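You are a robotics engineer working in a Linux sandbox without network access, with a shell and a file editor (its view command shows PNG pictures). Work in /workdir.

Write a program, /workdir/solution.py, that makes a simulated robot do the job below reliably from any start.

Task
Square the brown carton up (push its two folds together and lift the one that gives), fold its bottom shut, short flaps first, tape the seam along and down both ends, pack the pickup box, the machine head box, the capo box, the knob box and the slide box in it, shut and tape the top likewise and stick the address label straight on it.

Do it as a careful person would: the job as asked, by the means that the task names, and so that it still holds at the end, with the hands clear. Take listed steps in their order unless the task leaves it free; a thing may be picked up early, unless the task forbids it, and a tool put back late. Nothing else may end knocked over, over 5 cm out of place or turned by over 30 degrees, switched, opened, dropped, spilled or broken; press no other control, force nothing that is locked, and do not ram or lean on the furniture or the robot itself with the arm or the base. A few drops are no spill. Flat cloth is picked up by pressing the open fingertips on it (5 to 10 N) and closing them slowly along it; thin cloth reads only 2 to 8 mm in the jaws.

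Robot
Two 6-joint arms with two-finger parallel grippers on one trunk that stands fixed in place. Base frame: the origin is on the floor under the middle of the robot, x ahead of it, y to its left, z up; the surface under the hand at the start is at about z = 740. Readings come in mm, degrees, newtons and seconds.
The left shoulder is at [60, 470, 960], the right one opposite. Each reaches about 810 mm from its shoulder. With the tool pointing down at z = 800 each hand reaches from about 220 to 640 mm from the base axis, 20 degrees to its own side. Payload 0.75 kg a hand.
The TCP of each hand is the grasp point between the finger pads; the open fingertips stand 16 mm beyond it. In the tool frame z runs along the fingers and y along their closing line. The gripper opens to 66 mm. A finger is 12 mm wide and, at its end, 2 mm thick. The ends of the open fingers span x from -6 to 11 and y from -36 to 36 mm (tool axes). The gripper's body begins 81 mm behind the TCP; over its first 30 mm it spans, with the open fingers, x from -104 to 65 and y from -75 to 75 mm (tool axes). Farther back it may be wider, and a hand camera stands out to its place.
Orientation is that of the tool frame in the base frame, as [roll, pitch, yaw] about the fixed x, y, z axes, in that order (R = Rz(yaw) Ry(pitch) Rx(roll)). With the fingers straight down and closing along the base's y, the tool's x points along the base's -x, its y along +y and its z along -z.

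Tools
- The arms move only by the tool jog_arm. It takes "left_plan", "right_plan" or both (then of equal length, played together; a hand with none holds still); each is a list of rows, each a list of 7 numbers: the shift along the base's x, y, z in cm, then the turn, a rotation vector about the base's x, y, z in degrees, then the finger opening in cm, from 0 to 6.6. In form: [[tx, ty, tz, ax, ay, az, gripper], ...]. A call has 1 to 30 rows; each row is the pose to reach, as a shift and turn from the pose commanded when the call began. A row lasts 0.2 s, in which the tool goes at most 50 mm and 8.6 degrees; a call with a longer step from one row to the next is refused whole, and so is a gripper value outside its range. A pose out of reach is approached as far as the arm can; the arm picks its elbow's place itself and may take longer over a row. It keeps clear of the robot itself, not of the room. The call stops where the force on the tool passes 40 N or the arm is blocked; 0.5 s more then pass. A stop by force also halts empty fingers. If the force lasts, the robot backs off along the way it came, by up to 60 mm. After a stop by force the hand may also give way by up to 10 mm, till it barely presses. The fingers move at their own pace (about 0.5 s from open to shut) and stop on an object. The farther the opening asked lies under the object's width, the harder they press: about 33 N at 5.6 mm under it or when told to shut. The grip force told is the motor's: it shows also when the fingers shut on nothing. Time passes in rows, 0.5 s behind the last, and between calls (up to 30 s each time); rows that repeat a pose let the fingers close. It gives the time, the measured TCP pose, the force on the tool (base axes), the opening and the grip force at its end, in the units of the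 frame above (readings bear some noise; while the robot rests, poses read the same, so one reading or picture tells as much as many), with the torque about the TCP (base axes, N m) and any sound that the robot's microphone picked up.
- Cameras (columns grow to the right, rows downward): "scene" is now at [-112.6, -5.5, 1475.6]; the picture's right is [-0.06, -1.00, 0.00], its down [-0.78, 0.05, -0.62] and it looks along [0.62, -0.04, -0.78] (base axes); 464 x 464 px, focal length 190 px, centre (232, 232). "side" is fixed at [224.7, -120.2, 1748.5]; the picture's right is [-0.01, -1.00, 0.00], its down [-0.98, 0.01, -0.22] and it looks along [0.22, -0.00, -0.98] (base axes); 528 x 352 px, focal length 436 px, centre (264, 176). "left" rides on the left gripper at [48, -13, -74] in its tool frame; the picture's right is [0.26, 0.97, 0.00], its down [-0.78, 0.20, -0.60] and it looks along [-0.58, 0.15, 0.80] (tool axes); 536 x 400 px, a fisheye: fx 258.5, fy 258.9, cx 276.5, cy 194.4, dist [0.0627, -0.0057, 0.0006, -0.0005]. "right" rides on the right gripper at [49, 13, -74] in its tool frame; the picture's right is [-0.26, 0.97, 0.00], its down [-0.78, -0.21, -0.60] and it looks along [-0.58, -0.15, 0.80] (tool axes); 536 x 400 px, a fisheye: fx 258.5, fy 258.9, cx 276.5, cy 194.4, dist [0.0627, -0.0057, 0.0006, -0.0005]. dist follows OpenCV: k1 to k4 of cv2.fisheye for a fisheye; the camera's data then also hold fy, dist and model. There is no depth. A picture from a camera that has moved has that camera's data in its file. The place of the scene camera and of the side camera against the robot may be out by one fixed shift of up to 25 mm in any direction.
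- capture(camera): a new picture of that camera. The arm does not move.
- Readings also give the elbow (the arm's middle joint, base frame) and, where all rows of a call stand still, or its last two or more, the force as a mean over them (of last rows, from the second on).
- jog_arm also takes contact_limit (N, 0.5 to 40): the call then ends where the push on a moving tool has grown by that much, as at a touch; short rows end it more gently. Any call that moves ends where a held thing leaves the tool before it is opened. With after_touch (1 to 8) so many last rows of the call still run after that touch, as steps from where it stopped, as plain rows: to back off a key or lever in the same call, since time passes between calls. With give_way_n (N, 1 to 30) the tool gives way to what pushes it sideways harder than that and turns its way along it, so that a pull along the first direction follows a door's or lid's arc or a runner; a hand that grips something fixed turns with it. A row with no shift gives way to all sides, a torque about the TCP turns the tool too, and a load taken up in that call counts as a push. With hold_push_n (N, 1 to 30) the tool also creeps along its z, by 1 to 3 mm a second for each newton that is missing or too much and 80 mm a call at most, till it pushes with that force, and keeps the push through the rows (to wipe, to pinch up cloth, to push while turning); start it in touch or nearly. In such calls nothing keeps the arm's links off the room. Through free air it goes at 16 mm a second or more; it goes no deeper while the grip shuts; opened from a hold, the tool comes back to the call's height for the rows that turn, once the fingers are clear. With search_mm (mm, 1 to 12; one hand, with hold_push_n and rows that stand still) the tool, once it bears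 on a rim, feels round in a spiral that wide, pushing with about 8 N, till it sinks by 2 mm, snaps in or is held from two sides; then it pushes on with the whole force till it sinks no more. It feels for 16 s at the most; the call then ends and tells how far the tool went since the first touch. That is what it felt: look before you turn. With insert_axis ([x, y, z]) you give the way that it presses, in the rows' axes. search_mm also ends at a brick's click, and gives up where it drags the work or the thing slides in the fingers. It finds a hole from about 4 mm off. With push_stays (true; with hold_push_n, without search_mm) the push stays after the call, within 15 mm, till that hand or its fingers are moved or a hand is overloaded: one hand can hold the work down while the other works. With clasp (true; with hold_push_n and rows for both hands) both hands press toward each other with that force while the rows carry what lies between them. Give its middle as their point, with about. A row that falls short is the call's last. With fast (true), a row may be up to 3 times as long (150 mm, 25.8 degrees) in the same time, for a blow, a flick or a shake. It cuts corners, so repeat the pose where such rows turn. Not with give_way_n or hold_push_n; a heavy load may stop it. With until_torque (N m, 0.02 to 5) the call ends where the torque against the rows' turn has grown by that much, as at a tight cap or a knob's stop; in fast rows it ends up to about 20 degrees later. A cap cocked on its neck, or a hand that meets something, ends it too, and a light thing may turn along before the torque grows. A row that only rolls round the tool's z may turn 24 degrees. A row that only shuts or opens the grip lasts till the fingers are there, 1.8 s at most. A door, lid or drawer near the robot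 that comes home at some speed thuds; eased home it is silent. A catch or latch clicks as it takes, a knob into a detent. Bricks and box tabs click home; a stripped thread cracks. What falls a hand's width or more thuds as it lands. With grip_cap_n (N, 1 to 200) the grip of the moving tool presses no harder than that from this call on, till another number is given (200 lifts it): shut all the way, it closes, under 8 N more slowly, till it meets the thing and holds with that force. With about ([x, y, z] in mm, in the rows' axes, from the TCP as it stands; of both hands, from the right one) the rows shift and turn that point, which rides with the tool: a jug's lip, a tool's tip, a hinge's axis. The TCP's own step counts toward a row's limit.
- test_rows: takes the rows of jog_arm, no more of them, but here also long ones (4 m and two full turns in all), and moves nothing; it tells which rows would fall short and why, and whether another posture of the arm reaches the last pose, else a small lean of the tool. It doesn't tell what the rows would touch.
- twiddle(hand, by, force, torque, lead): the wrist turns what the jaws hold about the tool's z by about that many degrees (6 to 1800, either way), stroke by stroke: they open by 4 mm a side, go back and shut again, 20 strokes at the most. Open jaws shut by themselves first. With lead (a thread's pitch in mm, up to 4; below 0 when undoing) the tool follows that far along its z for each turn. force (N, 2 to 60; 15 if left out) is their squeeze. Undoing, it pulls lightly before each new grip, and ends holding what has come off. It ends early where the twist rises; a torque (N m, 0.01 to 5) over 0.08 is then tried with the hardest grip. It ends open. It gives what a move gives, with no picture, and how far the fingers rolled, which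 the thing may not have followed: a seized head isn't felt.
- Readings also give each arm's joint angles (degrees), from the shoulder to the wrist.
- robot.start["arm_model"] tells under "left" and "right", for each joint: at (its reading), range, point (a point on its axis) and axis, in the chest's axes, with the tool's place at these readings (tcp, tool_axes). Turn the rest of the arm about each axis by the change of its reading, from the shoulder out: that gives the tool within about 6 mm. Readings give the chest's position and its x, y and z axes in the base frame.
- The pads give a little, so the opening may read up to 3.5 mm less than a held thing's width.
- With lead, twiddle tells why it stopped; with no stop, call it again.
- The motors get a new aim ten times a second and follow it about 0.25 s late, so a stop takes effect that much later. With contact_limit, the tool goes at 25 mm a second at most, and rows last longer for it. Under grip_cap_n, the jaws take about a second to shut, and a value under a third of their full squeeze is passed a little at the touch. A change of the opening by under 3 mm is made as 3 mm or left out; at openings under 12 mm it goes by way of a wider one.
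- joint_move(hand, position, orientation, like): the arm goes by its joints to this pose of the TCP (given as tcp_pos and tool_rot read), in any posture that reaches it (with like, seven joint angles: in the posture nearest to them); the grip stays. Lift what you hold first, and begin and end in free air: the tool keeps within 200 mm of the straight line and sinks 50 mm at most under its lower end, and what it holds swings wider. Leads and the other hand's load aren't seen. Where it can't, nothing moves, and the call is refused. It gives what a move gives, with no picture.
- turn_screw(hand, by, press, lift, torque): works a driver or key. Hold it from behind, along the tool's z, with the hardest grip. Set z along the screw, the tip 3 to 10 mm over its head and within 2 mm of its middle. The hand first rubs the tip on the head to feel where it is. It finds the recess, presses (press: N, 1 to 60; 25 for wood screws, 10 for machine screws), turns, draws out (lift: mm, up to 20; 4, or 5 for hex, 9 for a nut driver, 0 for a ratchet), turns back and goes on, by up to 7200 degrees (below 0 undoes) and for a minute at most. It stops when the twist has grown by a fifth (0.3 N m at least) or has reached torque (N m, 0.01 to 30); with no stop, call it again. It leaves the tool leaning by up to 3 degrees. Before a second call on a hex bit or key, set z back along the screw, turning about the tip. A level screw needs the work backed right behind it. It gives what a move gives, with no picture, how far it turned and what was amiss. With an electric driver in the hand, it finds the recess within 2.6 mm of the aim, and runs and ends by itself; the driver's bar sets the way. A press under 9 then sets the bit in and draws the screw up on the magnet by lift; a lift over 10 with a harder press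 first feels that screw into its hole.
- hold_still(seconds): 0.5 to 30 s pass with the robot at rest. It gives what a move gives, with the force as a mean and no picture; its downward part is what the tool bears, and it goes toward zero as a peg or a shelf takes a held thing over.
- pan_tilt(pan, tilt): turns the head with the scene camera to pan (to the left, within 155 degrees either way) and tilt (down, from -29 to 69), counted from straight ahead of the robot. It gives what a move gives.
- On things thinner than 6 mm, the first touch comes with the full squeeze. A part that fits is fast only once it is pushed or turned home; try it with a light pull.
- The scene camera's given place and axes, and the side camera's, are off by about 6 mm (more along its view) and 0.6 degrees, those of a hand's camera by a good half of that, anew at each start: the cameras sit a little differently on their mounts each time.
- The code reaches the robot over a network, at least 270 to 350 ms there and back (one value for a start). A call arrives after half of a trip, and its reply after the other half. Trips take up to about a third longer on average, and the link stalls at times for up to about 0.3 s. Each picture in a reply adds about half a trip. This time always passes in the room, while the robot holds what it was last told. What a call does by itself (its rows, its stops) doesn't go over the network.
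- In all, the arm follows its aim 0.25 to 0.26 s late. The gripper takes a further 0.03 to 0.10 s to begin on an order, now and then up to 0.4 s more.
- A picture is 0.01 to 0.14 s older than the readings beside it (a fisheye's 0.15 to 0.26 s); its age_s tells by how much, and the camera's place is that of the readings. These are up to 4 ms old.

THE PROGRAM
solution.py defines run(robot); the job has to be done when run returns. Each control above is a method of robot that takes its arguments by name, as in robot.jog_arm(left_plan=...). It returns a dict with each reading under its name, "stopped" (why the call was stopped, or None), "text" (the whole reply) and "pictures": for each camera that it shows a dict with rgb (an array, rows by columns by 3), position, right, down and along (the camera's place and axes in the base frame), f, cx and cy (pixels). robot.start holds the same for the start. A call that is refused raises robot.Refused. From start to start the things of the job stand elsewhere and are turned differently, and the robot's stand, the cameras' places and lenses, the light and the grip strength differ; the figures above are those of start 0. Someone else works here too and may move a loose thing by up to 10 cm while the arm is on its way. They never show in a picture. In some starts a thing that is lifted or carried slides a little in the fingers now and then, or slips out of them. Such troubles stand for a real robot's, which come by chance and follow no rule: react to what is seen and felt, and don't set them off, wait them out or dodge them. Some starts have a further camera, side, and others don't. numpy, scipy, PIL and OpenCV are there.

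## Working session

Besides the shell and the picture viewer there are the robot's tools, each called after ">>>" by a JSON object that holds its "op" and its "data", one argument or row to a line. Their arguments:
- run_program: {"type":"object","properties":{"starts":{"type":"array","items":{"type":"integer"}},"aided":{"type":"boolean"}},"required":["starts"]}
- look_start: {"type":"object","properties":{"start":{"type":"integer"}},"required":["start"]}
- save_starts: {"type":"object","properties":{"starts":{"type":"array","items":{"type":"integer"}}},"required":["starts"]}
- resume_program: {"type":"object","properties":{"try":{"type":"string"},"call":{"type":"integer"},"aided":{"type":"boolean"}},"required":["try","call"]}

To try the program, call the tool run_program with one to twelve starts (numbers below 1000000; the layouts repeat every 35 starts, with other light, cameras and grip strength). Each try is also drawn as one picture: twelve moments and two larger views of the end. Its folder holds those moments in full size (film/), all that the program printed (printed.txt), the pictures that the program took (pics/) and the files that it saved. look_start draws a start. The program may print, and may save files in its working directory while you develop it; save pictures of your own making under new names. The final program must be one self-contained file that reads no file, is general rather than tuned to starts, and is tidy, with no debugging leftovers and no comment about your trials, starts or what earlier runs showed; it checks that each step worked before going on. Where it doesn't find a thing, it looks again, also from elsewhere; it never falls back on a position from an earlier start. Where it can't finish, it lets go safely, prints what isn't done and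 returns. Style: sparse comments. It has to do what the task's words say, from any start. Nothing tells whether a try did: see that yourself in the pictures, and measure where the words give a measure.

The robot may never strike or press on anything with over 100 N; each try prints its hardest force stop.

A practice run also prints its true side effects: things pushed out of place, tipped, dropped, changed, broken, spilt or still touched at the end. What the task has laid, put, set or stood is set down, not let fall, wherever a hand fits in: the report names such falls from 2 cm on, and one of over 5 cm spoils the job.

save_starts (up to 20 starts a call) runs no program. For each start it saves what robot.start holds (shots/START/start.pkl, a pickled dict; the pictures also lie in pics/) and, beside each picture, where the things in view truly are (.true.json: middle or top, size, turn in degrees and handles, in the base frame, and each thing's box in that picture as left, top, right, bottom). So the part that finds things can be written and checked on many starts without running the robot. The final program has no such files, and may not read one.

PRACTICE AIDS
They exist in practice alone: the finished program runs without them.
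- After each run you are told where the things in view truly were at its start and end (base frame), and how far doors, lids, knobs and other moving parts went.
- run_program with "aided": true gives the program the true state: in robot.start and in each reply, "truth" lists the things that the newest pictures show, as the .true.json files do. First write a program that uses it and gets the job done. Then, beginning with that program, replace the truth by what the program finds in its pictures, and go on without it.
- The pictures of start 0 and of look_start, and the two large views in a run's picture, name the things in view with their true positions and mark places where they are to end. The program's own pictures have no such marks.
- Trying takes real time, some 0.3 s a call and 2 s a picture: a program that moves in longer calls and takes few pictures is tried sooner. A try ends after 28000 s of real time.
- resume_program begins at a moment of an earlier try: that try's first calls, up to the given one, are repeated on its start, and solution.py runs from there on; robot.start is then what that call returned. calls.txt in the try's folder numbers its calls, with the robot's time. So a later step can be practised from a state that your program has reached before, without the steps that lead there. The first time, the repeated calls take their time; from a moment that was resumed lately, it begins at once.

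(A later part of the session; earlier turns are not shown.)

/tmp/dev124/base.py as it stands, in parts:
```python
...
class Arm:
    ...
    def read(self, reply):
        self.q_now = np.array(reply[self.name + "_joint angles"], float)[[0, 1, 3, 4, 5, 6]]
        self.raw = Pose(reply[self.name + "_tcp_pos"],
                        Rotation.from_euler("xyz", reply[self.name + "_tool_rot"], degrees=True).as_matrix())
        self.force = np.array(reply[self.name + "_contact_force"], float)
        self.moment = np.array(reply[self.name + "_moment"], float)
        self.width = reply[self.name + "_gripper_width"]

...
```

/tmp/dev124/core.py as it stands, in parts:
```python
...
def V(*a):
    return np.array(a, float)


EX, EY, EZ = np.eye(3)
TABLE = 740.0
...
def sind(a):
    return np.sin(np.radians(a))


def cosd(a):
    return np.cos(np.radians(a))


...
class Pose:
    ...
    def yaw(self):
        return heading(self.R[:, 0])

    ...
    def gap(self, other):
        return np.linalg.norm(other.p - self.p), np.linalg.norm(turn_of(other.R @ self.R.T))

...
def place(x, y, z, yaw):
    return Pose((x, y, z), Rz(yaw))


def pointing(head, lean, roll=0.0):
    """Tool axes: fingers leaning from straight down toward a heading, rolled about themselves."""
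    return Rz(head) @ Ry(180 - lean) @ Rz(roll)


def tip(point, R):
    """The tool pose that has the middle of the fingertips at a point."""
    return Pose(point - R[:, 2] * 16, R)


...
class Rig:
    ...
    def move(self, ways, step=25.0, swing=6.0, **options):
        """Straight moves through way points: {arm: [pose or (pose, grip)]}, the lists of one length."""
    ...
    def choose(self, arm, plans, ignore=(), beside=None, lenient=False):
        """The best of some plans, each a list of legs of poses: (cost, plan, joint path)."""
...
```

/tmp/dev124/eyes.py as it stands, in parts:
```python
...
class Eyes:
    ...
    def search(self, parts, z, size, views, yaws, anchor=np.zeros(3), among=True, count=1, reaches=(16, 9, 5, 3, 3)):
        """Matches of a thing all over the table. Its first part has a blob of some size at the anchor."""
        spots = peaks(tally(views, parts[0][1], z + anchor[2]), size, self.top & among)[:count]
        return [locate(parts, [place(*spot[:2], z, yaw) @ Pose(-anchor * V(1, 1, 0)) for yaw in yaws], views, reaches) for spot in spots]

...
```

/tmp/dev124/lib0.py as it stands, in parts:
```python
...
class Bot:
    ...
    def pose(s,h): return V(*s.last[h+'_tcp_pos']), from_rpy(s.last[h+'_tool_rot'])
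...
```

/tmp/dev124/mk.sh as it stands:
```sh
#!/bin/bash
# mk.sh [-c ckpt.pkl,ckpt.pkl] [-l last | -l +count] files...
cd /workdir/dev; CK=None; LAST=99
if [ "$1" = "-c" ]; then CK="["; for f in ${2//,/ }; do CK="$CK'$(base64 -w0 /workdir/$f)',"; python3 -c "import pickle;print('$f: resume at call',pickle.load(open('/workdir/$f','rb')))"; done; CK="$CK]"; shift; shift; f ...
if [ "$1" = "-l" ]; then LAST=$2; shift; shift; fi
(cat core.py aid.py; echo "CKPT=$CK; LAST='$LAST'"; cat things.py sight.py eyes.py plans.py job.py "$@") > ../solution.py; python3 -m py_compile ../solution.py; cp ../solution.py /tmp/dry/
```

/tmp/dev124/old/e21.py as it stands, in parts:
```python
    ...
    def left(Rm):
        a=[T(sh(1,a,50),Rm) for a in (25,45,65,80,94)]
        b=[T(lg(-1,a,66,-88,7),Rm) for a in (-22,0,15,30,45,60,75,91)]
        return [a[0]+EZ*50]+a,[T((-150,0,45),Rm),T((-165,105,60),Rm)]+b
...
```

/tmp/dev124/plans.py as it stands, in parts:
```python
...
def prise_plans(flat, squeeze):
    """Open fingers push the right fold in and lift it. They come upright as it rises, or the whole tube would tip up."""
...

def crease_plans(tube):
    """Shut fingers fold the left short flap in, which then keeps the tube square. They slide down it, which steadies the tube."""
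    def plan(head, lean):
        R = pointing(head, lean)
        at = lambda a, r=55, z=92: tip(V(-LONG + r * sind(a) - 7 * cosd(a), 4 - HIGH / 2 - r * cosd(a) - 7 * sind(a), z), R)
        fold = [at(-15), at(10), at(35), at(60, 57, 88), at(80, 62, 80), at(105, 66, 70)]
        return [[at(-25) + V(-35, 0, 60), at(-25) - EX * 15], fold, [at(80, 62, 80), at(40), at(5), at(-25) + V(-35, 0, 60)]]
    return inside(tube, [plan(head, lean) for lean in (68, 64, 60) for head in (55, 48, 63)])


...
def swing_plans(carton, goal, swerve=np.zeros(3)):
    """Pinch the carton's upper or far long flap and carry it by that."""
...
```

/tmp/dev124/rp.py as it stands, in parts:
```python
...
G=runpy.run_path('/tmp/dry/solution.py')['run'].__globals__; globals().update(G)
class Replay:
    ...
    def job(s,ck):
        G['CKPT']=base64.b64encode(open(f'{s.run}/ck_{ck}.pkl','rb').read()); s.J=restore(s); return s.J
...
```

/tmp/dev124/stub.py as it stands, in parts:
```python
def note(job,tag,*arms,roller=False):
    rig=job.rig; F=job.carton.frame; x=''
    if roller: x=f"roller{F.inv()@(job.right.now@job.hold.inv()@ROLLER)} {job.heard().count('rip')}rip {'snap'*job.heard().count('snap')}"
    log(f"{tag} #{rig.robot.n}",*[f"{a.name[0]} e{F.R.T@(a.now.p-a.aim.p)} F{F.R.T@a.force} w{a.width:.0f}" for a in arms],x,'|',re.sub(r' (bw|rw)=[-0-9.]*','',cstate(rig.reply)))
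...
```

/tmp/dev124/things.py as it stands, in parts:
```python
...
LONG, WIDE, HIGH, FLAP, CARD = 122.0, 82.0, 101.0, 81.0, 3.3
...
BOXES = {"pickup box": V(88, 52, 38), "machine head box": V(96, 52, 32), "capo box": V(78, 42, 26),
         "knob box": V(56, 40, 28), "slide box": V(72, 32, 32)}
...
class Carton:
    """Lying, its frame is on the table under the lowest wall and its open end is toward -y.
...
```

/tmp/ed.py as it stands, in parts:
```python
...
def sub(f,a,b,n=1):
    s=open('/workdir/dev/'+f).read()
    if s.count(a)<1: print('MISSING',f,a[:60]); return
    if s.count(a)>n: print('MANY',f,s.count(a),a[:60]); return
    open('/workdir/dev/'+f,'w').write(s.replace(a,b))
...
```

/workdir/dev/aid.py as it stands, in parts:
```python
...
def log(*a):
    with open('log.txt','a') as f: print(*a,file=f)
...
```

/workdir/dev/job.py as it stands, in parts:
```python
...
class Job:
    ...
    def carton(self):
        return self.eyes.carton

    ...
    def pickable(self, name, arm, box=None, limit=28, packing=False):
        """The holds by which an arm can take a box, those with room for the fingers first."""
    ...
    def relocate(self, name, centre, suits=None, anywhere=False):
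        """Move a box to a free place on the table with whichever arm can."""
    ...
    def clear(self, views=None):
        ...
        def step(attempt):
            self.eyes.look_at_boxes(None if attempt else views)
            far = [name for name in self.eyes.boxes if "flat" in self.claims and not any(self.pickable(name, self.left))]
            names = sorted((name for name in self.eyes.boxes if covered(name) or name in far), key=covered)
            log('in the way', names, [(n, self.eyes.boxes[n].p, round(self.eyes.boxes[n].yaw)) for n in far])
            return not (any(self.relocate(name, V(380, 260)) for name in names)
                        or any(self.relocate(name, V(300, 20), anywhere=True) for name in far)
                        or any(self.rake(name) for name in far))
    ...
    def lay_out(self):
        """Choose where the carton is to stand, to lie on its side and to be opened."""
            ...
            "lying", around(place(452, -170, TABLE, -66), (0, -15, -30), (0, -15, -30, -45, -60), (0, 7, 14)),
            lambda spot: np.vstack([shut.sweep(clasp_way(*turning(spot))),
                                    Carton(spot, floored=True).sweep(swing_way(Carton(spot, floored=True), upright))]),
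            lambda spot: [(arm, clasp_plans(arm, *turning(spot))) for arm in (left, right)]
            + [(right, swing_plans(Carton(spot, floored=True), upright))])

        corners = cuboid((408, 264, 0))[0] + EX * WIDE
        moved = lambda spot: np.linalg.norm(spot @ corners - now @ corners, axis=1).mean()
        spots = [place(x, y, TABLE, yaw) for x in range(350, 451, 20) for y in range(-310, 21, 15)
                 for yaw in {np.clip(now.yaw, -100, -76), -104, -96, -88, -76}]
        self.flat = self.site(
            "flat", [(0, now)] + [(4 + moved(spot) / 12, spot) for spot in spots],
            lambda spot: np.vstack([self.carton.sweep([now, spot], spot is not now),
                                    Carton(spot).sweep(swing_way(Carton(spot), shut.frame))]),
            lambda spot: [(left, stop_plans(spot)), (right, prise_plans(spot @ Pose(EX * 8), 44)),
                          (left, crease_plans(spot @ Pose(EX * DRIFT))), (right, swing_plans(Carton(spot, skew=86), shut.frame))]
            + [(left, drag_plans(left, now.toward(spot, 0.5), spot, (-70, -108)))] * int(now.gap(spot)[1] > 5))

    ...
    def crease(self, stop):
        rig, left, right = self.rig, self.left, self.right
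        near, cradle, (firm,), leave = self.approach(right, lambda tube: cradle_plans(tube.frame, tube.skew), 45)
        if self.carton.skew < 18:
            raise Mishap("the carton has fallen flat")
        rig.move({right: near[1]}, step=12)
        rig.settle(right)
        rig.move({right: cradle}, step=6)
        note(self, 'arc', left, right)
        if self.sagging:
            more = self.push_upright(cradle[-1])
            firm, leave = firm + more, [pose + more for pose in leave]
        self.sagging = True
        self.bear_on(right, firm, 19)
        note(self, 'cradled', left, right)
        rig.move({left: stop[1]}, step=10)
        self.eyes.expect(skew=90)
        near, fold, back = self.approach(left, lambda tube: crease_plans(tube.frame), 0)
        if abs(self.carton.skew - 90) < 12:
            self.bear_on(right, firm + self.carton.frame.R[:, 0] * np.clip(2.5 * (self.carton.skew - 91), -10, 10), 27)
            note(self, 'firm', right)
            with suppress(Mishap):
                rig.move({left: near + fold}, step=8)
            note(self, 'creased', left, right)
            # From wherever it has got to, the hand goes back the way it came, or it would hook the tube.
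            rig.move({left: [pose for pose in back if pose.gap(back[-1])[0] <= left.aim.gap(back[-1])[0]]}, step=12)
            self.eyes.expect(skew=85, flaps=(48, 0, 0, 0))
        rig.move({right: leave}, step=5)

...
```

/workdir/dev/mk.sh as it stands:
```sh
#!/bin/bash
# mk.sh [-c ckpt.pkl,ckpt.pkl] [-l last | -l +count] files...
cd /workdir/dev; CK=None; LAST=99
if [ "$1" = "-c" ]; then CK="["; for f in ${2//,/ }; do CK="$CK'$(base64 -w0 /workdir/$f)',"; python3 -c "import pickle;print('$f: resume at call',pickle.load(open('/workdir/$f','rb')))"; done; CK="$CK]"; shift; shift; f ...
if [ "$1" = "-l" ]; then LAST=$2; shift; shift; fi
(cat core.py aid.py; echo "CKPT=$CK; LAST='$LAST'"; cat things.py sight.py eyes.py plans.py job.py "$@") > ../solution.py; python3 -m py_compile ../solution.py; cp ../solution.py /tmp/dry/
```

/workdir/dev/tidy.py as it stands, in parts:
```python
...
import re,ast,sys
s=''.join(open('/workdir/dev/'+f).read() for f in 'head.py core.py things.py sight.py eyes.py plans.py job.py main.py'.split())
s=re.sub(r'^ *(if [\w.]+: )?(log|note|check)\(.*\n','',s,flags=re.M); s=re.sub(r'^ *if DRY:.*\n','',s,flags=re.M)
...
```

```bash
cd /workdir; grep "^site flat" runs/125_*/log.txt | cut -c1-80; awk '/===== 2/,0' runs/125_start247/log.txt | grep -v "^begin \(pick\|carry\|stand\|view\|look\)\|see \(pickup\|knob\|slide\|capo\|machine\)\|^TEXT\|^STOP\|RESYNC\|ROUTE" | /tmp/f 200 | sed 's/flaps \[[^)]*)//' | cut -c1-175 | head -100
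```

```text
runs/125_start224/log.txt:site flat 51 [410. -10. 740.] -96 17
runs/125_start243/log.txt:site flat 50 [430.  20. 740.] -104 29
runs/125_start247/log.txt:site flat 86 [350. -10. 740.] -96 65
runs/125_start282/log.txt:site flat 84 [430.  20. 740.] -104 68
runs/125_start317/log.txt:site flat 82 [350. -25. 740.] -96 57
runs/125_start352/log.txt:site flat 82 [430.  20. 740.] -104 69
===== 2 square the carton up t 459.9 call 251
 see carton #255 208/1 [359.7 -18.] -93 L skew 2(2.0)  err[5.7 0.3] -0.4
begin approach left 1.6 [7] 30 [ 35.9 26.6 106.8 44.2 46.1 -12.3]
 see carton #262 213/1 [360. -18.2] -93 L skew 2(2.0)  err[6. 0.1] -0.4
begin approach left 2.8 [1] 30 [ 37.5 23.8 112.1 48. 37.3 -4.8]
felt #268 l e[ 0.2 -0.9 4.4] F[-6.2 -6.9 9.5] w0 | C[354, -18, 742] yaw-93 lw=2 
stop #270 l e[1.7 0.6 6.4] F[-5.8 -4.1 10.1] w0 | C[356, -22, 742] yaw-94 lw=2 
begin approach right 74.2 [1] 3 [ -1.8 15.3 137.1 67.5 51.5 -143.4]
 see carton #276 168/1 [361.3 -23.7] -94 L skew 2(2.0)  err[5.4 0.4] -0.1
begin approach right 70.2 [1] 3 [ -3. 14.8 138.1 67.5 51.5 -144. ]
felt #282 r e[2.2 0.4 5.4] F[12.8 -9.1 28.1] w66 | C[356, -25, 742] yaw-94 lw=2 
touch #283 l e[0.8 4.8 6. ] F[-11.9 -4.6 16.5] w0 r e[7.9 6.3 2.2] F[19.6 -1.1 16. ] w66 | C[357, -22, 742] yaw-95 lw=2 
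MISHAP stopped in row 19 (right hand): the force on the tool passed its limit at 40 N (the readings are from after the stop); the commanded pose is now the measured one
 see carton #294 220/0 [369.4 -5.9] -96 L skew 3(2.4)  err[6.7 0.7] -0.1
begin approach left 1.9 [1] 30 [ 34.3 25.2 109.5 46.3 41.3 -8. ]
 see carton #302 221/0 [369.4 -6.] -96 L skew 3(2.4)  err[6.7 0.6] -0.0
begin approach left 0.9 [1] 30 [ 34.3 25.2 109.5 46.3 41.2 -7.9]
felt #307 l e[1.4 0.7 4.2] F[-7.1 -9.1 14. ] w0 | C[364, -6, 742] yaw-96.2 lw=2.4 
stop #309 l e[2. 1.5 6.3] F[-6.2 -4.5 10.1] w0 | C[364, -10, 742] yaw-96.2 lw=2 
begin approach right 71.3 [1] 3 [ 1.1 14. 139.7 72.7 48.7 -143.7]
 see carton #315 183/3 [369.8 -11.4] -96 L skew 2(2.0)  err[6.1 0.2] -0.3
begin approach right 67.5 [1] 3 [ -0. 13.8 140. 72.2 49. -144.1]
felt #318 r e[ 1.2 -0.3 5.5] F[11.5 -9.4 30.3] w66 | C[364, -12, 742] yaw-96.2 lw=2 
touch #319 l e[0.2 6.1 6. ] F[-9.9 -3.2 12.7] w0 r e[7. 4.8 2.7] F[17.3 -3.3 18. ] w66 | C[366, -9, 742] yaw-97.2 lw=2 
lifted #321 l e[-8.9 12.7 4.4] F[-16.2 -2.4 15.1] w0 r e[4.8 4.3 1.8] F[9.1 0.8 1.2] w66 | C[372, -2, 742] yaw-97.2 lw=38.9 
swung #322 l e[-6.7 9.9 3.3] F[-5.9 5.2 7.9] w0 r e[-0.8 6.1 12.6] F[ 4.8 0.3 12.8] w66 | C[371, -2, 743] yaw-97 tilt1 lw=88.8 
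 see carton #327 198/6 [375.7 -2.1] -97 L skew 27(27.3)  err[6. 0.2] -0.3
begin approach right 1.3 [2] 6 [ -0.1 8.6 133.8 67.5 64.5 -47.2]
 see carton #333 199/7 [375.4 -2.6] -97 L skew 27(27.3)  err[ 5.7 -0.2] -0.1
begin approach right 1.6 [0] 6 [ 0. 4.9 139.4 74. 59.3 -47.4]
arc #338 l e[-4.6 7. 3.4] F[-5.1 4.4 5.5] w0 r e[2. 2.3 7. ] F[ 8.4 -3. 6.9] w45 | C[370, -4, 743] yaw-96 lw=91.8 
cradled #342 l e[-4.6 7.1 3.4] F[-4.2 4. 6.1] w0 r e[-4.1 2.7 17.9] F[ 3.5 -1.4 16. ] w46 | C[370, -4, 743] yaw-96 lw=91.8 
begin approach left 1.8 [6] 9 [ 54.7 -4. 155.3 19.6 -30.4 -11.5]
 see carton #350 130/14 [375.4 -4.1] -97 L skew 92(91.4)  err[ 5.6 -0.5] -0.9
begin approach left 0.6 [6] 9 [ 55.4 -3.9 155.1 20.9 -30.5 -12.2]
firm #352 r e[-3.9 2.7 17.9] F[-2.1 1.1 12.4] w45 | C[370, -4, 742] yaw-96.7 lw=90.8 
creased #354 l e[-2.7 -1.9 1.7] F[-3.5 -2.6 1.1] w0 r e[-1.7 3.5 18.5] F[ 0.1 -0.4 -0.6] w44 | C[410, 36, 743] yaw-106 tilt1 fbf=-2.4 lbf=13.4 lw=70.3 
 see carton #364 154/8 [415.9 33.8] -107 L skew 62(59.5)  err[ 3.8 -4.3] 0.4
relocate capo box left [464.7 206. 753. ] [465. 205. 753.] 90.0
gripped capo box #378 l e[-1.6 -1.6 -2.5] F[-0.7 -5.5 3.4] w41 | C[410, 39, 745] yaw-107 tilt2 fbf=-4.9.8 lbf=13.3.3 lw=59.5 
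begin set_down left 9.9 [0] 1 [ 23.6 28.3 96.9 23.4 51.2 -81.8]
over #386 l e[ 0.5 -0.9 -0.4] F[ 0.3 -5.6 1. ] w41 | C[410, 39, 745] yaw-107 tilt2 fbf=-4.9.8 lbf=13.3.3 lw=59.5 
down #387 l e[1.3 1.3 1.3] F[-0.3 -4.2 3.7] w41 | C[410, 39, 745] yaw-107 tilt2 fbf=-4.9.8 lbf=13.3.3 lw=59.5 
relocate capo box left [466.3 204.3 753. ] [465. 205. 753.] 90.0
gripped capo box #406 l e[-1.4 -1.5 -1.6] F[-0.4 -4. 3.3] w41 | C[410, 39, 745] yaw-107 tilt2 fbf=-4.9.8 lbf=13.3.3 lw=59.5 
begin set_down left 9.9 [0] 1 [ 23.6 28.3 96.9 23.4 51.2 -81.8]
over #415 l e[ 0.3 -1.6 -1.2] F[-0.3 -1.5 0.1] w41 | C[410, 39, 745] yaw-107 tilt2 fbf=-4.9.8 lbf=13.3.3 lw=59.5 
down #416 l e[ 0.3 -0.7 -0.1] F[-0.9 -0.2 3.1] w41 | C[410, 39, 745] yaw-107 tilt2 fbf=-4.9.8 lbf=13.3.3 lw=59.5 
relocate capo box left [465.7 204.4 753. ] [465. 205. 753.] 90.0
gripped capo box #443 l e[-1.2 -1.1 -2.5] F[-0.1 -1.7 4.2] w41 | C[410, 39, 745] yaw-107 tilt2 fbf=-4.9.8 lbf=13.3.3 lw=59.5 
begin set_down left 9.9 [0] 1 [ 23.6 28.3 96.9 23.4 51.2 -81.8]
over #449 l e[-0.4 -1.2 -0.1] F[0. 0.9 0.6] w41 | C[410, 39, 745] yaw-107 tilt2 fbf=-4.9.8 lbf=13.3.3 lw=59.5 
down #450 l e[-0.8 -2.7 -0.7] F[-0.7 -4.2 3.7] w41 | C[410, 39, 745] yaw-107 tilt2 fbf=-4.9.8 lbf=13.3.3 lw=59.5 
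relocate capo box left [463.3 206.9 753. ] [465. 205. 753.] 90.0
gripped capo box #468 l e[-1.3 -1.6 -2.5] F[ 0.7 -1. 4.9] w41 | C[410, 39, 745] yaw-107 tilt2 fbf=-4.9.8 lbf=13.3.3 lw=59.5 
begin set_down left 16.2 [0] 1 [ 28.1 30.3 91.8 14.6 54.3 108.9]
over #475 l e[ 0.2 -0.7 -1.3] F[-1.3 -4.8 1.3] w41 | C[410, 39, 745] yaw-107 tilt2 fbf=-4.9.8 lbf=13.3.3 lw=59.5 
down #476 l e[0.2 0.9 0.7] F[-1.3 -4.9 4.1] w41 | C[410, 39, 745] yaw-107 tilt2 fbf=-4.9.8 lbf=13.3.3 lw=59.5 
relocate capo box left [465.3 204.9 753. ] [465. 205. 753.] 90.0
gripped capo box #495 l e[-0.7 -2.3 -2.4] F[-1.2 -3.1 3.2] w41 | C[410, 39, 745] yaw-107 tilt2 fbf=-4.9.8 lbf=13.3.3 lw=59.5 
begin set_down left 9.9 [0] 1 [ 23.6 28.3 96.9 23.4 51.2 -81.8]
over #505 l e[-0.2 1.1 0.8] F[-1. -4. 1.] w41 | C[410, 39, 745] yaw-107 tilt2 fbf=-4.9.8 lbf=13.3.3 lw=59.5 
down #506 l e[-1. 1.6 1.5] F[-0.7 -5.6 4.8] w41 | C[410, 39, 745] yaw-107 tilt2 fbf=-4.9.8 lbf=13.3.3 lw=59.5 
relocate capo box left [467.5 205.9 753. ] [465. 205. 753.] 90.0
gripped capo box #526 l e[ 1.5 -1.2 -1.1] F[-0.8 0.1 3.9] w41 | C[410, 39, 745] yaw-107 tilt2 fbf=-4.9.8 lbf=13.3.3 lw=59.5 
begin set_down left 9.9 [0] 1 [ 23.6 28.3 96.9 23.4 51.2 -81.8]
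over #534 l e[-0.7 -0.4 -0.4] F[-1.1 -5.8 0.9] w41 | C[410, 39, 745] yaw-107 tilt2 fbf=-4.9.8 lbf=13.3.3 lw=59.5 
down #535 l e[-0.4 0.4 1.5] F[-0.3 -4.7 1.7] w41 | C[410, 39, 745] yaw-107 tilt2 fbf=-4.9.8 lbf=13.3.3 lw=59.5 
relocate capo box left [465.8 205.9 753. ] [465. 205. 753.] 90.0
gripped capo box #556 l e[ 1.1 -2.9 -1.9] F[-1.3 -1.6 2.8] w41 | C[410, 39, 745] yaw-107 tilt2 fbf=-4.9.8 lbf=13.3.3 lw=59.5 
begin set_down left 9.9 [0] 1 [ 23.6 28.3 96.9 23.4 51.2 -81.8]
over #563 l e[ 1. -0.9 -0.1] F[-0.4 -5.3 -1. ] w41 | C[410, 39, 745] yaw-107 tilt2 fbf=-4.9.8 lbf=13.3.3 lw=59.5 
down #564 l e[2.8 0.3 1. ] F[-0.9 -3.1 1.9] w41 | C[410, 39, 745] yaw-107 tilt2 fbf=-4.9.8 lbf=13.3.3 lw=59.5 
relocate capo box left [464.9 202.6 753. ] [465. 205. 753.] 90.0
gripped capo box #582 l e[-0.9 1.3 -2. ] F[-0.2 -0.2 4.5] w41 | C[410, 39, 745] yaw-107 tilt2 fbf=-4.9.8 lbf=13.3.3 lw=59.5 
begin set_down left 9.9 [0] 1 [ 23.6 28.3 96.9 23.4 51.2 -81.8]
over #591 l e[-0.8 -0. -0.3] F[-1. 1.4 1.7] w41 | C[410, 39, 745] yaw-107 tilt2 fbf=-4.9.8 lbf=13.3.3 lw=59.5 
down #592 l e[-0.9 -1.3 1.3] F[-0.8 -4.3 5.4] w41 | C[410, 39, 745] yaw-107 tilt2 fbf=-4.9.8 lbf=13.3.3 lw=59.5 
relocate capo box left [463.2 207.2 753. ] [465. 205. 753.] 90.0
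gripped capo box #613 l e[-2.7 -2.3 -2.4] F[ 0.2 -1.8 4.9] w41 | C[410, 39, 745] yaw-107 tilt2 fbf=-4.9.8 lbf=13.3.3 lw=59.5 
begin set_down left 16.2 [0] 1 [ 28.1 30.3 91.8 14.6 54.3 108.9]
over #623 l e[ 0.5 -0.2 0.4] F[ 1.2 5. -3.6] w41 | C[410, 39, 745] yaw-107 tilt2 fbf=-4.9.8 lbf=13.3.3 lw=59.5 
down #624 l e[ 1.5 -2.3 0.8] F[-1.3 -0.7 5.8] w41 | C[410, 39, 745] yaw-107 tilt2 fbf=-4.9.8 lbf=13.3.3 lw=59.5 
relocate capo box left [462.6 203.9 753. ] [465. 205. 753.] 90.0
gripped capo box #642 l e[-1.2 -1.4 -2.1] F[-0.1 -0.6 3.1] w41 | C[410, 39, 745] yaw-107 tilt2 fbf=-4.9.8 lbf=13.3.3 lw=59.5 
begin set_down left 16.2 [0] 1 [ 28.1 30.3 91.8 14.6 54.3 108.9]
over #653 l e[ 0.7 0.8 -0.1] F[-1.3 -4.4 0.5] w41 | C[410, 39, 745] yaw-107 tilt2 fbf=-4.9.8 lbf=13.3.3 lw=59.5 
down #654 l e[2.1 1.3 1.8] F[-1.5 -3.7 6.1] w41 | C[410, 39, 745] yaw-107 tilt2 fbf=-4.9.8 lbf=13.3.3 lw=59.5 
relocate capo box left [465.6 202.1 753. ] [465. 205. 753.] 90.0
gripped capo box #677 l e[-0.3 5.6 3.5] F[ 0.4 -2.1 4.9] w41 | C[410, 39, 745] yaw-107 tilt2 fbf=-4.9.8 lbf=13.3.3 lw=59.5 
begin set_down left 9.9 [0] 1 [ 23.6 28.3 96.9 23.4 51.2 -81.8]
over #686 l e[-0.4 -0.9 -0.1] F[ 1. 4.1 -3.4] w41 | C[410, 39, 745] yaw-107 tilt2 fbf=-4.9.8 lbf=13.3.3 lw=59.5 
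down #687 l e[-1.8 0.5 2.8] F[-1.2 -2.6 7.1] w41 | C[410, 39, 745] yaw-107 tilt2 fbf=-4.9.8 lbf=13.3.3 lw=59.5 
relocate capo box left [464.6 207.7 753. ] [465. 205. 753.] 90.0
gripped capo box #705 l e[-1.6 -0. -1.1] F[ 0.1 -1.4 4.6] w41 | C[410, 39, 745] yaw-107 tilt2 fbf=-4.9.8 lbf=13.3.3 lw=59.5 
begin set_down left 16.2 [0] 1 [ 28.1 30.3 91.8 14.6 54.3 108.9]
over #714 l e[ 0.5 -1.2 -0.6] F[0.6 1.5 1.2] w41 | C[410, 39, 745] yaw-107 tilt2 fbf=-4.9.8 lbf=13.3.3 lw=59.5 
down #715 l e[ 0.7 -1.1 1.5] F[ 0.2 -0.7 3.9] w41 | C[410, 39, 745] yaw-107 tilt2 fbf=-4.9.8 lbf=13.3.3 lw=59.5 
relocate capo box left [463.1 204.5 753. ] [465. 205. 753.] 90.0
gripped capo box #731 l e[-0.1 -1.9 -1.9] F[-1. -1.1 5.1] w41 | C[410, 39, 745] yaw-107 tilt2 fbf=-4.9.8 lbf=13.3.3 lw=59.5 
```

```bash
cd /workdir; awk '/===== 2/,0' runs/125_start247/log.txt | grep "in the way" | sed -n 1,6p | cut -c1-200; sed -n '/    def outline/,/    def pick(/p;/    def relocate/,/    def rakes/p' dev/job.py; for s in 317 243 224 282; do awk '/===== 2/,0' runs/125_start$s/log.txt | grep -B3 "^creased" | grep -v "see carton" | /tmp/f 200 | cut -c1-190; done
```

```text
in the way [] []
in the way [] []
in the way ['knob box'] [('knob box', array([550.9, 155.9, 754. ]), 70)]
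in the way ['knob box'] [('knob box', array([552.7, 152.9, 754. ]), 65)]
in the way ['knob box'] [('knob box', array([547.8, 155.7, 760. ]), 67)]
in the way ['knob box'] [('knob box', array([547.4, 155.4, 760. ]), 67)]
    def outline(self, pose, size, ends=0.0, sides=0.0):
        """Points all over a box's top, with margins."""
        return pose @ np.array([(x * (size[0] / 2 + ends), y * (size[1] / 2 + sides), size[2] / 2 - 8)
                                for x in np.linspace(-1, 1, 5) for y in np.linspace(-1, 1, 4)])

    def spots(self, name, centre, claimed):
        """Free places for a box on the table, the nearest to a point first."""
        size, free = self.eyes.sizes[name], self.eyes.free & ~np.asarray(claimed)
        blocks = [block for other, block in self.room.items() if other not in ("table", "stand", name)]
        fingers = [(box, V(36, self.eyes.sizes[other][1] + 44, 80)) for other, box in self.eyes.boxes.items() if other != name]
        gaps, clear = gauge(blocks), gauge(blocks + fingers)
        inner = ndimage.binary_erosion(free, iterations=5) & ndimage.binary_erosion(self.eyes.top, iterations=8)
        grid = GRID[::3, ::3][inner[::3, ::3]] + EZ * (TABLE + size[2] / 2)
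        grid = grid[(clear(dots(grid)) > size[1] / 2) & (grid[:, 0] < 620) & far_from(self.spoilt, grid, 25)]
        for point in sorted(grid, key=lambda p: np.linalg.norm(p[:2] - centre)):
            for spot in (place(*point, yaw) for yaw in range(0, 360, 30)):
                outline, gripped = self.outline(spot, size, 6, 6), self.outline(spot, size, -20, 20)
                if (charted(free, outline[None]).all() and min(clear(dots(outline)).min(), gaps(dots(gripped)).min()) > 3
                        and self.room.clutter.query(np.vstack([outline, gripped]) - EZ * 15)[0].min() > 18):
                    yield spot

    def reachable(self, arm, tool, name, limit=28, ignore=(), height=85):
        return bool(arm.postures(tool)) and self.rig.rate(arm, [tool + EZ * height, tool], ("table", name, *ignore))[0] < limit

    def pickable(self, name, arm, box=None, limit=28, packing=False):
        """The holds by which an arm can take a box, those with room for the fingers first."""
        box, size = box or self.eyes.boxes[name], self.eyes.sizes[name]
        gaps = self.room.gauge(("table", name))
        rooms = [(gaps(finger_balls(box @ hold, min(66, size[1] + 24))).min(), hold) for hold in box_holds(size, packing)]
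        for room, hold in sorted(rooms, key=lambda pair: (pair[0] < 3, pair[0] < 7)):
            tool = box @ hold
            barred = any(np.linalg.norm(tool @ ALONG_FINGERS - points, axis=1).max() < 7 for points in self.barred)
            if room > -4 and not barred and self.reachable(arm, tool, name, limit):
                yield hold

    def pick(self, name, arm, hold):
    def relocate(self, name, centre, suits=None, anywhere=False):
        """Move a box to a free place on the table with whichever arm can."""
        suits = suits or (lambda spot: any(self.pickable(name, self.left, spot, 16)))
        for arm in self.rig.arms:
            holds = list(islice(self.pickable(name, arm), 6))
            for spot in islice(self.spots(name, centre, not anywhere and self.claimed), 400) if holds else ():
                hold = next((hold for hold in holds if self.reachable(arm, spot @ hold, name, 22)), None)
                if hold and suits(spot):
                    log('relocate', name, arm.name, self.eyes.boxes[name].p, spot.p, spot.yaw)
                    self.eyes.stand_back(self.rig.other(arm))
                    self.carry(name, arm, hold, lambda *_: spot)
                    return True
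        return False

    def rakes(self, name):
TEXT 437 stopped in row 30 (right hand): the held thing left the tool; the commanded pose is now the measured one
STOP stopped in row 30 (right hand): the held thing left the tool; the commanded pose is now the measured one []
STOP stopped in row 2 (right hand): the held thing left the tool; the commanded pose is now the measured one []
creased #439 l e[ 0.4 -2. 3.9] F[-0.2 -1.8 2.3] w0 r e[ 1.5 16.2 17.5] F[-0.5 0.3 0. ] w44 | C[401, -22, 742] yaw-111.4 lbf=43.4 lw=86.2 
begin approach left 1.3 [0] 9 [ 23.2 9.8 145.5 -32.9 -45.9 7.9]
firm #329 r e[-4.1 7.8 18. ] F[ 5. -1.2 12.2] w46 | C[452, 21, 742] yaw-104 lw=92 
creased #331 l e[-0.6 -3.3 -4.2] F[-3. -7.3 2.3] w0 r e[-5.1 9.7 18. ] F[ 4.4 1.7 10.4] w46 | C[473, 15, 742] yaw-113 bbf=-1.4 lbf=75.1 lw=92.6 
begin approach left 0.0 [0] 9 [ 57.5 6. 152. 26.6 -47.8 -11.4]
firm #330 r e[-3.4 4.5 18.5] F[ 2.2 -3.3 18.1] w47 | C[413, -16, 742] yaw-92.2 lw=90.8 
creased #332 l e[ 0.1 -6.1 -4.4] F[-4.9 -7.3 3.6] w0 r e[-2.6 6.3 19. ] F[ 4.8 -1.7 17. ] w46 | C[421, -14, 742] yaw-95.3.2 lbf=88.1 lw=89.6 
begin approach left 0.1 [0] 9 [ 28.2 8.5 147.9 -26.5 -44. 10.6]
firm #311 r e[-5.2 5.2 17.2] F[ 3.9 -1.5 13.4] w47 | C[438, 15, 742] yaw-102.4 lw=91.7 
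creased #313 l e[ 1. -4.2 -3.7] F[-2.7 -7.1 1.9] w0 r e[-5.5 7. 17.3] F[ 2.1 0.6 12.3] w47 | C[447, 15, 742] yaw-106.4 lbf=87.9 lw=91.3 
```

```bash
cd /workdir; cat > /tmp/cr.py <<'E'
import glob,re,numpy as np
for f in sorted(glob.glob('/workdir/runs/1[12]*_start*/log.txt')):
    t=open(f).read()
    for m in re.finditer(r'begin approach left (\S+) \[(\d)\] 9 (\[.*?\])\nfirm #\d+ r e(\[.*?\]) F(\[.*?\]).*?C\[(\d+), (-?\d+), \d+\] yaw(-[\d.]+).*\n(?:.*\n){0,6}?creased.*?C\[(\d+), (-?\d+), \d+\] yaw(-[\d.]+)(.*)',t):
        g=m.groups(); F=np.array(g[4][1:-1].split(),float)
        lbf=re.search(r'lbf=([-\d.]+)',g[11]); lw=re.search(r'lw=([-\d.]+)',g[11])
        print(f[14:26],'plan',g[1],'Fz',F[2],'at',g[5],g[6],g[7],'d',int(g[8])-int(g[5]),int(g[9])-int(g[6]),round(float(g[10])-float(g[7])),'lbf',lbf and lbf[1],'lw',lw and lw[1])
E
python3 /tmp/cr.py | sort -k3,3n -k11,11n | tail -32
```

```text
115_start122 plan 1 Fz 20.7 at 427 -215 -91 d 4 1 -1 lbf 88.4 lw 89.2
120_start178 plan 1 Fz 29.2 at 406 -216 -92 d 6 2 -3 lbf 87.7 lw 89.5
120_start180 plan 1 Fz 25.8 at 433 -216 -91 d 6 1 -2 lbf 88.5 lw 88.2
120_start182 plan 1 Fz 20.4 at 456 -199 -93 d 8 2 -3 lbf 87.2 lw 88.7
117_start121 plan 2 Fz 22.3 at 402 -204 -101 d 0 0 0 lbf 52.4 lw 91.4
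115_start127 plan 2 Fz 22.7 at 423 -122 -87 d 1 0 0 lbf 92.6 lw 90.9
120_start184 plan 2 Fz 18.9 at 412 -190 -96 d 1 0 0 lbf 92.1 lw 91.8
115_start121 plan 2 Fz 23.1 at 402 -204 -102 d 2 1 -1 lbf 92.3 lw 91.4
120_start188 plan 2 Fz 16.6 at 455 -142 -96 d 2 0 0 lbf 91.6 lw 91.6
111_start118 plan 2 Fz 18.7 at 445 -154 -95 d 3 1 -2 lbf 92.3 lw 91.2
116_start130 plan 3 Fz 16.3 at 428 -84 -83 d 0 0 0 lbf 51.3 lw 92.3
116_start130 plan 3 Fz 16.7 at 433 -86 -81 d 0 0 0 lbf 50.9 lw 92
116_start130 plan 3 Fz 17.0 at 431 -90 -82 d 0 0 0 lbf 50.5 lw 91.7
116_start130 plan 3 Fz 19.6 at 434 -90 -81 d 0 0 0 lbf 51.1 lw 92.1
118_start137 plan 3 Fz 18.7 at 422 -76 -84 d 0 1 0 lbf 0 lw 91.2
118_start143 plan 3 Fz 24.2 at 398 -216 -90 d 8 3 -3 lbf 82.5 lw 89.1
118_start133 plan 3 Fz 28.1 at 363 -230 -102 d 10 1 -4 lbf 83 lw 89.7
118_start135 plan 3 Fz 25.1 at 401 -221 -91 d 10 3 -4 lbf 82.1 lw 88.6
118_start134 plan 3 Fz 17.9 at 421 -119 -86 d 12 3 -5 lbf 82.4 lw 89.5
118_start141 plan 3 Fz 20.8 at 416 -114 -88 d 12 3 -5 lbf 83.7 lw 89.5
120_start179 plan 3 Fz 17.8 at 418 -85 -86 d 12 1 -5 lbf 82.7 lw 89.3
118_start137 plan 3 Fz 21.3 at 418 -25 -85 d 31 7 -14 lbf 59.8 lw 87
116_start130 plan 4 Fz 16.1 at 432 -83 -81 d 0 0 0 lbf 51.9 lw 92
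116_start130 plan 4 Fz 17.7 at 427 -96 -83 d 0 0 0 lbf 50.5 lw 92.2
111_start111 plan 4 Fz 21.2 at 449 -218 -78 d 4 2 -2 lbf 79.5 lw 87.6
115_start131 plan 4 Fz 30.1 at 407 -268 -90 d 10 1 -3 lbf 77.9 lw 87.5
118_start139 plan 4 Fz 30.3 at 361 -203 -105 d 12 0 -4 lbf 67.9 lw 89.3
118_start136 plan 5 Fz 25.4 at 424 -243 -109 d 6 0 -3 lbf 88.9 lw 90.7
115_start130 plan 6 Fz 20.1 at 418 -88 -86 d 16 4 -7 lbf 78.7 lw 88.4
125_start247 plan 6 Fz 12.4 at 370 -4 -96 d 40 40 -10 lbf 13.4 lw 70.3
115_start130 plan 7 Fz 19.6 at 426 -96 -82 d 37 -1 -11 lbf 62.8 lw 87.3
125_start317 plan 7 Fz 17.7 at 355 -16 -99 d 46 -6 -12 lbf 43.4 lw 86.2
```

```bash
cd /workdir; sed -n '/    def rakes/,/    def clear/p' dev/job.py; sed -n '/    def choose/,/    def /p' dev/core.py | head -24; sed -n '/    def pack(/,/    def label/p' dev/job.py; grep -n "def far_from" -A3 dev/job.py
```

```text
    def rakes(self, name):
        """Ways to draw a box nearer, as (cost, arm, direction, plan). Shoving other boxes along costs much."""
        box, size, ignore = self.eyes.boxes[name], self.eyes.sizes[name], ("table", name)
        for swerve, arm in product((0, 30, -30, 55, -55), self.rig.arms):
            out = Rz(swerve) @ unit((box.p - arm.shoulder) * V(1, 1, 0))
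            ahead = self.outline(box - out * 55, size)
            shoves, jams = (self.room.gauge(passed)(dots(ahead)).min() < 0 for passed in (ignore, (*ignore, *BOXES)))
            if not jams and charted(self.eyes.top, ahead[None] - EX * 25).all():
                for on_top in (False, True):
                    plans = rake_plans(arm, box, size, out, on_top)
                    cost, plan, _ = self.rig.choose(arm, [plan for plan in plans if far_from(self.spoilt, plan[1][0].p[None], 14)], ignore)
                    if plan:
                        yield cost + abs(swerve) / 3 + 25 * on_top + 100 * shoves, arm, out, plan

    def rake(self, name):
        """Draw a box nearer that neither hand can take, or else move one that is in the way of that."""
        rig, boxes, ignore = self.rig, self.eyes.boxes, ("table", name)
        box, way = boxes[name], min(self.rakes(name), key=lambda way: way[0], default=None)
        if way is None:
            tried, self.spoilt = self.spoilt, []
            return any(self.relocate(other, V(380, 260)) for other in boxes if 0 < boxes[other].gap(box)[0] < 160) or bool(tried)
        _, arm, out, plan = way
        log('rake', name, arm.name, round(way[0]), box.p, out, plan[1][0].p)
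        self.eyes.stand_back(rig.other(arm))
        rig.begin(arm, [plan], 66, ignore)
        seen = self.eyes.look_at_box(name, arm)
        if seen and seen.gap(box)[0] < 12:
            self.spoilt.append(plan[1][0].p)
            near, down, pull, leave = rig.begin(arm, [[[pose + (seen.p - box.p) for pose in leg] for leg in plan]], 0, ignore)
            rig.move({arm: near[1]})
            rig.settle(arm)
            deeper = self.feel({arm: down[0] + EZ * 4}, 12, 4)[arm] + EZ * 4
            note(self, 'raking', arm)
            rig.move({arm: [pull[0] + deeper, *leave]}, step=6)
            self.eyes.put_box(name, seen - out * 48)
        return True

    def clear(self, views=None):
    def choose(self, arm, plans, ignore=(), beside=None, lenient=False):
        """The best of some plans, each a list of legs of poses: (cost, plan, joint path)."""
        best = (np.inf, None, None)
        for k, plan in enumerate(plans):
            cost, path = self.rate(arm, sum(plan, []), ignore, beside, lenient)
            if cost + 0.1 * k < best[0]:
                best = (cost + 0.1 * k, plan, path)
            if best[0] < 2.5 + 0.1 * k:
                break
        return best

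    def begin(self, arm, plans, grip=None, ignore=(), beside=None, **options):
    def pack(self):
        self.claims.clear()
        for name in BOXES:
            self.retry(lambda _: self.eyes.box_in_carton(name) or self.pack_box(name), 12, f"the {name} isn't packed")
            self.stacks[self.stack_for(name)] += self.eyes.sizes[name][2]
            del self.eyes.boxes[name], self.room[name]

    def stack_for(self, name):
        """At which end of the carton a box goes: the usual one, unless boxes on their sides would stand over the rim."""
        waiting = list(self.eyes.boxes)
        heights, ends = V(*(self.eyes.sizes[box][2] for box in waiting)), np.array(list(product((0, 1), repeat=len(waiting))))
        tops = np.maximum(self.stacks[0] + (1 - ends) @ heights, self.stacks[1] + ends @ heights)
        unusual = (ends != [box in RIGHT_STACK for box in waiting]).mean(1)
        return ends[(np.maximum(tops, 87) + unusual).argmin(), waiting.index(name)]

    def pack_box(self, name):
        eyes, arm = self.eyes, self.right
        eyes.look_at_boxes()
        size, side = eyes.sizes[name], self.stack_for(name)

        def goal(watcher=None):
            if watcher:
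                eyes.look_at_carton()
            return self.carton.frame @ place((2 * side - 1) * (40 + overhang(size)), 0,
                                             6 - HIGH + self.stacks[side] + size[2] / 2, end + 180 * (1 - side))

        for hold in self.pickable(name, arm, packing=True):
            end = 0 if hold.p[0] < 0 else 180
            if self.reachable(arm, goal() @ hold, name, ignore=("carton",), height=180):
                self.eyes.stand_back(self.left)
                return self.carry(name, arm, hold, goal, ("carton",))
        # The left hand brings it, or else a box that is in the way, to where the right hand can take it.
        centre = V(295, 5)
        others = sorted(set(eyes.boxes) - {name}, key=lambda other: np.linalg.norm(eyes.boxes[other].p[:2] - centre))
        hand_over = lambda limit: self.relocate(
            name, centre, suits=lambda spot: spot.p[1] < 90 and any(self.pickable(name, arm, spot, limit, True)))
        if not (hand_over(12) or any(self.relocate(other, V(380, 300)) for other in others
                                     if np.linalg.norm(eyes.boxes[other].p[:2] - centre) < 140)
                or hand_over(24) or not any(self.pickable(name, self.left)) and self.rake(name)):
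            raise Trouble(f"the {name} is out of reach")

    # -- the label

    def label(self):
13:def far_from(places, points, distance):
14-    return np.all([np.linalg.norm(points - place, axis=1) > distance for place in places], axis=0)
15-
16-
```

```bash
cd /workdir; cp /tmp/dev124/job.py /tmp/dev124/aid.py dev/; cat > /tmp/e3.py <<'E'
exec(open('/tmp/ed.py').read())
sub('job.py',"""(right, prise_plans(spot @ Pose(EX * 8), 44)), (left, crease_plans(spot)),
                          (right, swing_plans(Carton(spot, skew=86), shut.frame))]""",
"""(right, prise_plans(spot @ Pose(EX * 8), 44)),
                          (left, crease_plans(spot @ Pose(EX * -12), (68, 64))),
                          (right, swing_plans(Carton(spot, skew=86), shut.frame))]""")
sub('plans.py',"def crease_plans(tube):","def crease_plans(tube, leans=(68, 64, 60)):")
sub('plans.py',"""        R = pointing(head, lean)
        at = lambda a, r=55, z=92: tip(V(-LONG + r * sind(a) - 7 * cosd(a), 4 - HIGH / 2 - r * cosd(a) - 7 * sind(a), z), R)""",
"""        # A steeper hand goes lower, to pass under the upper long flap.
        R, lower = pointing(head, lean), 2 * (68 - lean)
        at = lambda a, r=55, z=92: tip(V(-LONG + r * sind(a) - 7 * cosd(a), 4 - HIGH / 2 - r * cosd(a) - 7 * sind(a), z - lower), R)""")
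sub('plans.py',"for lean in (68, 64, 60) for head in (55, 48, 63)]","for lean in leans for head in (55, 48, 63)]")
sub('job.py',"""            note(self, 'firm', right)
""","""            if right.force[2] < 16:
                rig.move({right: right.aim - EZ * 5})
            note(self, 'firm', right)
""")
sub('job.py',"""            far = [name for name in self.eyes.boxes if "flat" in self.claims and not any(self.pickable(name, self.left))]""",
"""            early = "flat" in self.claims and self.carton.skew < 20
            far = [name for name in self.eyes.boxes if early and not any(self.pickable(name, self.left))]""")
sub('job.py',"""            return any(self.relocate(other, V(380, 260)) for other in boxes if 0 < boxes[other].gap(box)[0] < 160) or bool(tried)""",
"""            near = {other: pose.gap(box)[0] for other, pose in boxes.items() if 0 < pose.gap(box)[0] < 160}
            aside = lambda other, spot: spot.gap(box)[0] > near[other] + 25 and any(self.pickable(other, self.left, spot, 16))
            return any(self.relocate(other, V(380, 260), partial(aside, other)) for other in near) or bool(tried)""")
E
python3 /tmp/e3.py; grep -n "^from itertools\|^import\|^from" dev/head.py dev/core.py dev/aid.py | head -30; cat > /tmp/sites.py <<'E'
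import sys,time,re
exec(open('/workdir/dev/rp.py').read())
G['log']=lambda *a: OUT.append(a)
for name in sys.argv[1:]:
    OUT=[]; R=Replay(name); J=R.job(1); t=time.time(); J.lay_out()
    old=re.search(r'site flat (.*)',open(R.run+'/log.txt').read())[1]
    o=[a for a in OUT if a[:2]==('site','flat')][0]; P=crease_plans(J.flat@Pose(EX*-6))
    c,p,_=J.rig.choose(J.left,P,('table','carton',*BOXES),lenient=True)
    print(name,int(name.split('start')[1])%35,'old',old,'| new',*o[2:],'crease',round(c,1),[i for i,q in enumerate(P) if q is p],round(time.time()-t),flush=True)
E
```

```text
dev/core.py:1:import re
dev/core.py:2:from contextlib import suppress
dev/core.py:3:from copy import copy
dev/core.py:4:from itertools import islice, product
dev/core.py:6:import cv2
dev/core.py:7:import numpy as np
dev/core.py:8:from scipy import ndimage
dev/core.py:9:from scipy.spatial import cKDTree
dev/core.py:10:from scipy.spatial.transform import Rotation
dev/aid.py:2:import pickle
dev/aid.py:27:import io, base64
```

```bash
cd /workdir; sed -i 's/^from itertools import islice, product/from functools import partial\nfrom itertools import islice, product/' dev/core.py; bash dev/mk.sh stub.py; export OMP_NUM_THREADS=1 OPENBLAS_NUM_THREADS=1; (timeout 280 python3 /tmp/sites.py 125_start247 125_start317 119_start177 125_start224 118_start139 118_start133 119_start168 > /tmp/s1.out 2>&1 &  timeout 280 python3 /tmp/sites.py 125_start243 119_start166 119_start164 119_start174 115_start131 119_start171 119_start175 115_start130 > /tmp/s2.out 2>&1; wait); cat /tmp/s1.out /tmp/s2.out | cut -c1-170
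```

```text
125_start247 2 old 86 [350. -10. 740.] -96 65 | new 89 [350. -25. 740.] -96 58 crease 19.5 [1] 64
125_start317 2 old 82 [350. -25. 740.] -96 57 | new 83 [350. -25. 740.] -96 57 crease 19.5 [1] 58
119_start177 2 old 85 [350. -10. 740.] -96 65 | new 87 [350. -25. 740.] -96 57 crease 19.5 [1] 61
125_start224 14 old 51 [410. -10. 740.] -96 17 | new 51 [410. -10. 740.] -96 17 crease 1.9 [0] 63
125_start243 33 old 50 [430.  20. 740.] -104 29 | new 50 [430.  20. 740.] -104 29 crease 1.9 [0] 70
119_start166 26 old 85 [ 370. -250.  740.] -96 14 | new 93 [ 370. -250.  740.] -96 14 crease 13.4 [1] 61
119_start164 24 old 153 [ 370. -100.  740.] -104 4 | new 157 [370. -85. 740.] -104 3 crease 1.9 [1] 63
```

```bash
cd /workdir; cat > /tmp/e4.py <<'E'
exec(open('/tmp/ed.py').read())
sub('job.py',"""(right, prise_plans(spot @ Pose(EX * 8), 44)),
                          (left, crease_plans(spot @ Pose(EX * -12), (68, 64))),
                          (right, swing_plans(Carton(spot, skew=86), shut.frame))]""",
"""(right, prise_plans(spot @ Pose(EX * 8), 44)),
                          (left, crease_plans(spot, (68, 64))), (right, swing_plans(Carton(spot, skew=86), shut.frame))]""")
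sub('job.py',"""        spots = [place(x, y, TABLE, yaw) for x in range(350, 451, 20)""","""        cramped = lambda spot: max(0, 400 - np.linalg.norm((spot @ V(-LONG - 64, -93, 0) - left.shoulder)[:2]))
        spots = [place(x, y, TABLE, yaw) for x in range(350, 451, 20)""")
sub('job.py',"""[(0, now)] + [(4 + moved(spot) / 12, spot) for spot in spots],""","""[(cramped(now), now)] + [(4 + moved(spot) / 12 + cramped(spot), spot) for spot in spots],""")
E
python3 /tmp/e4.py; bash dev/mk.sh stub.py; grep -n "shoulder" dev/core.py | head -3; grep -n "^LONG\|LONG, " dev/*.py | head -3; export OMP_NUM_THREADS=1 OPENBLAS_NUM_THREADS=1; (timeout 150 python3 /tmp/sites.py 125_start247 118_start139 > /tmp/s1.out 2>&1 &  timeout 150 python3 /tmp/sites.py 125_start317 119_start168 > /tmp/s2.out 2>&1; wait); cat /tmp/s1.out /tmp/s2.out | cut -c1-170
```

```text
204:        self.shoulder = V(60, 470 * self.side, 960)
240:        elbow = self.shoulder + A @ Ry(q[1] + CRANK) @ EZ * UPPER
255:        points = np.vstack([self.shoulder + (elbow - self.shoulder) * t, elbow + (wrist - elbow) * t,
dev/plans.py:17:        at = lambda s, z, lean: resting(V(s - LONG, y, z), pointing(head, lean, roll), 0)
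dev/things.py:5:LONG, WIDE, HIGH, FLAP, CARD = 122.0, 82.0, 101.0, 81.0, 3.3
125_start247 2 old 86 [350. -10. 740.] -96 65 | new 118 [350. -40. 740.] -96 50 crease 19.5 [1] 67
125_start317 2 old 82 [350. -25. 740.] -96 57 | new 114 [350. -25. 740.] -96 57 crease 19.5 [1] 65
119_start168 28 old 81 [ 350. -235.  740.] -104 31 | new 82 [ 350. -145.  740.] -96 34 crease 20.5 [1] 81
```

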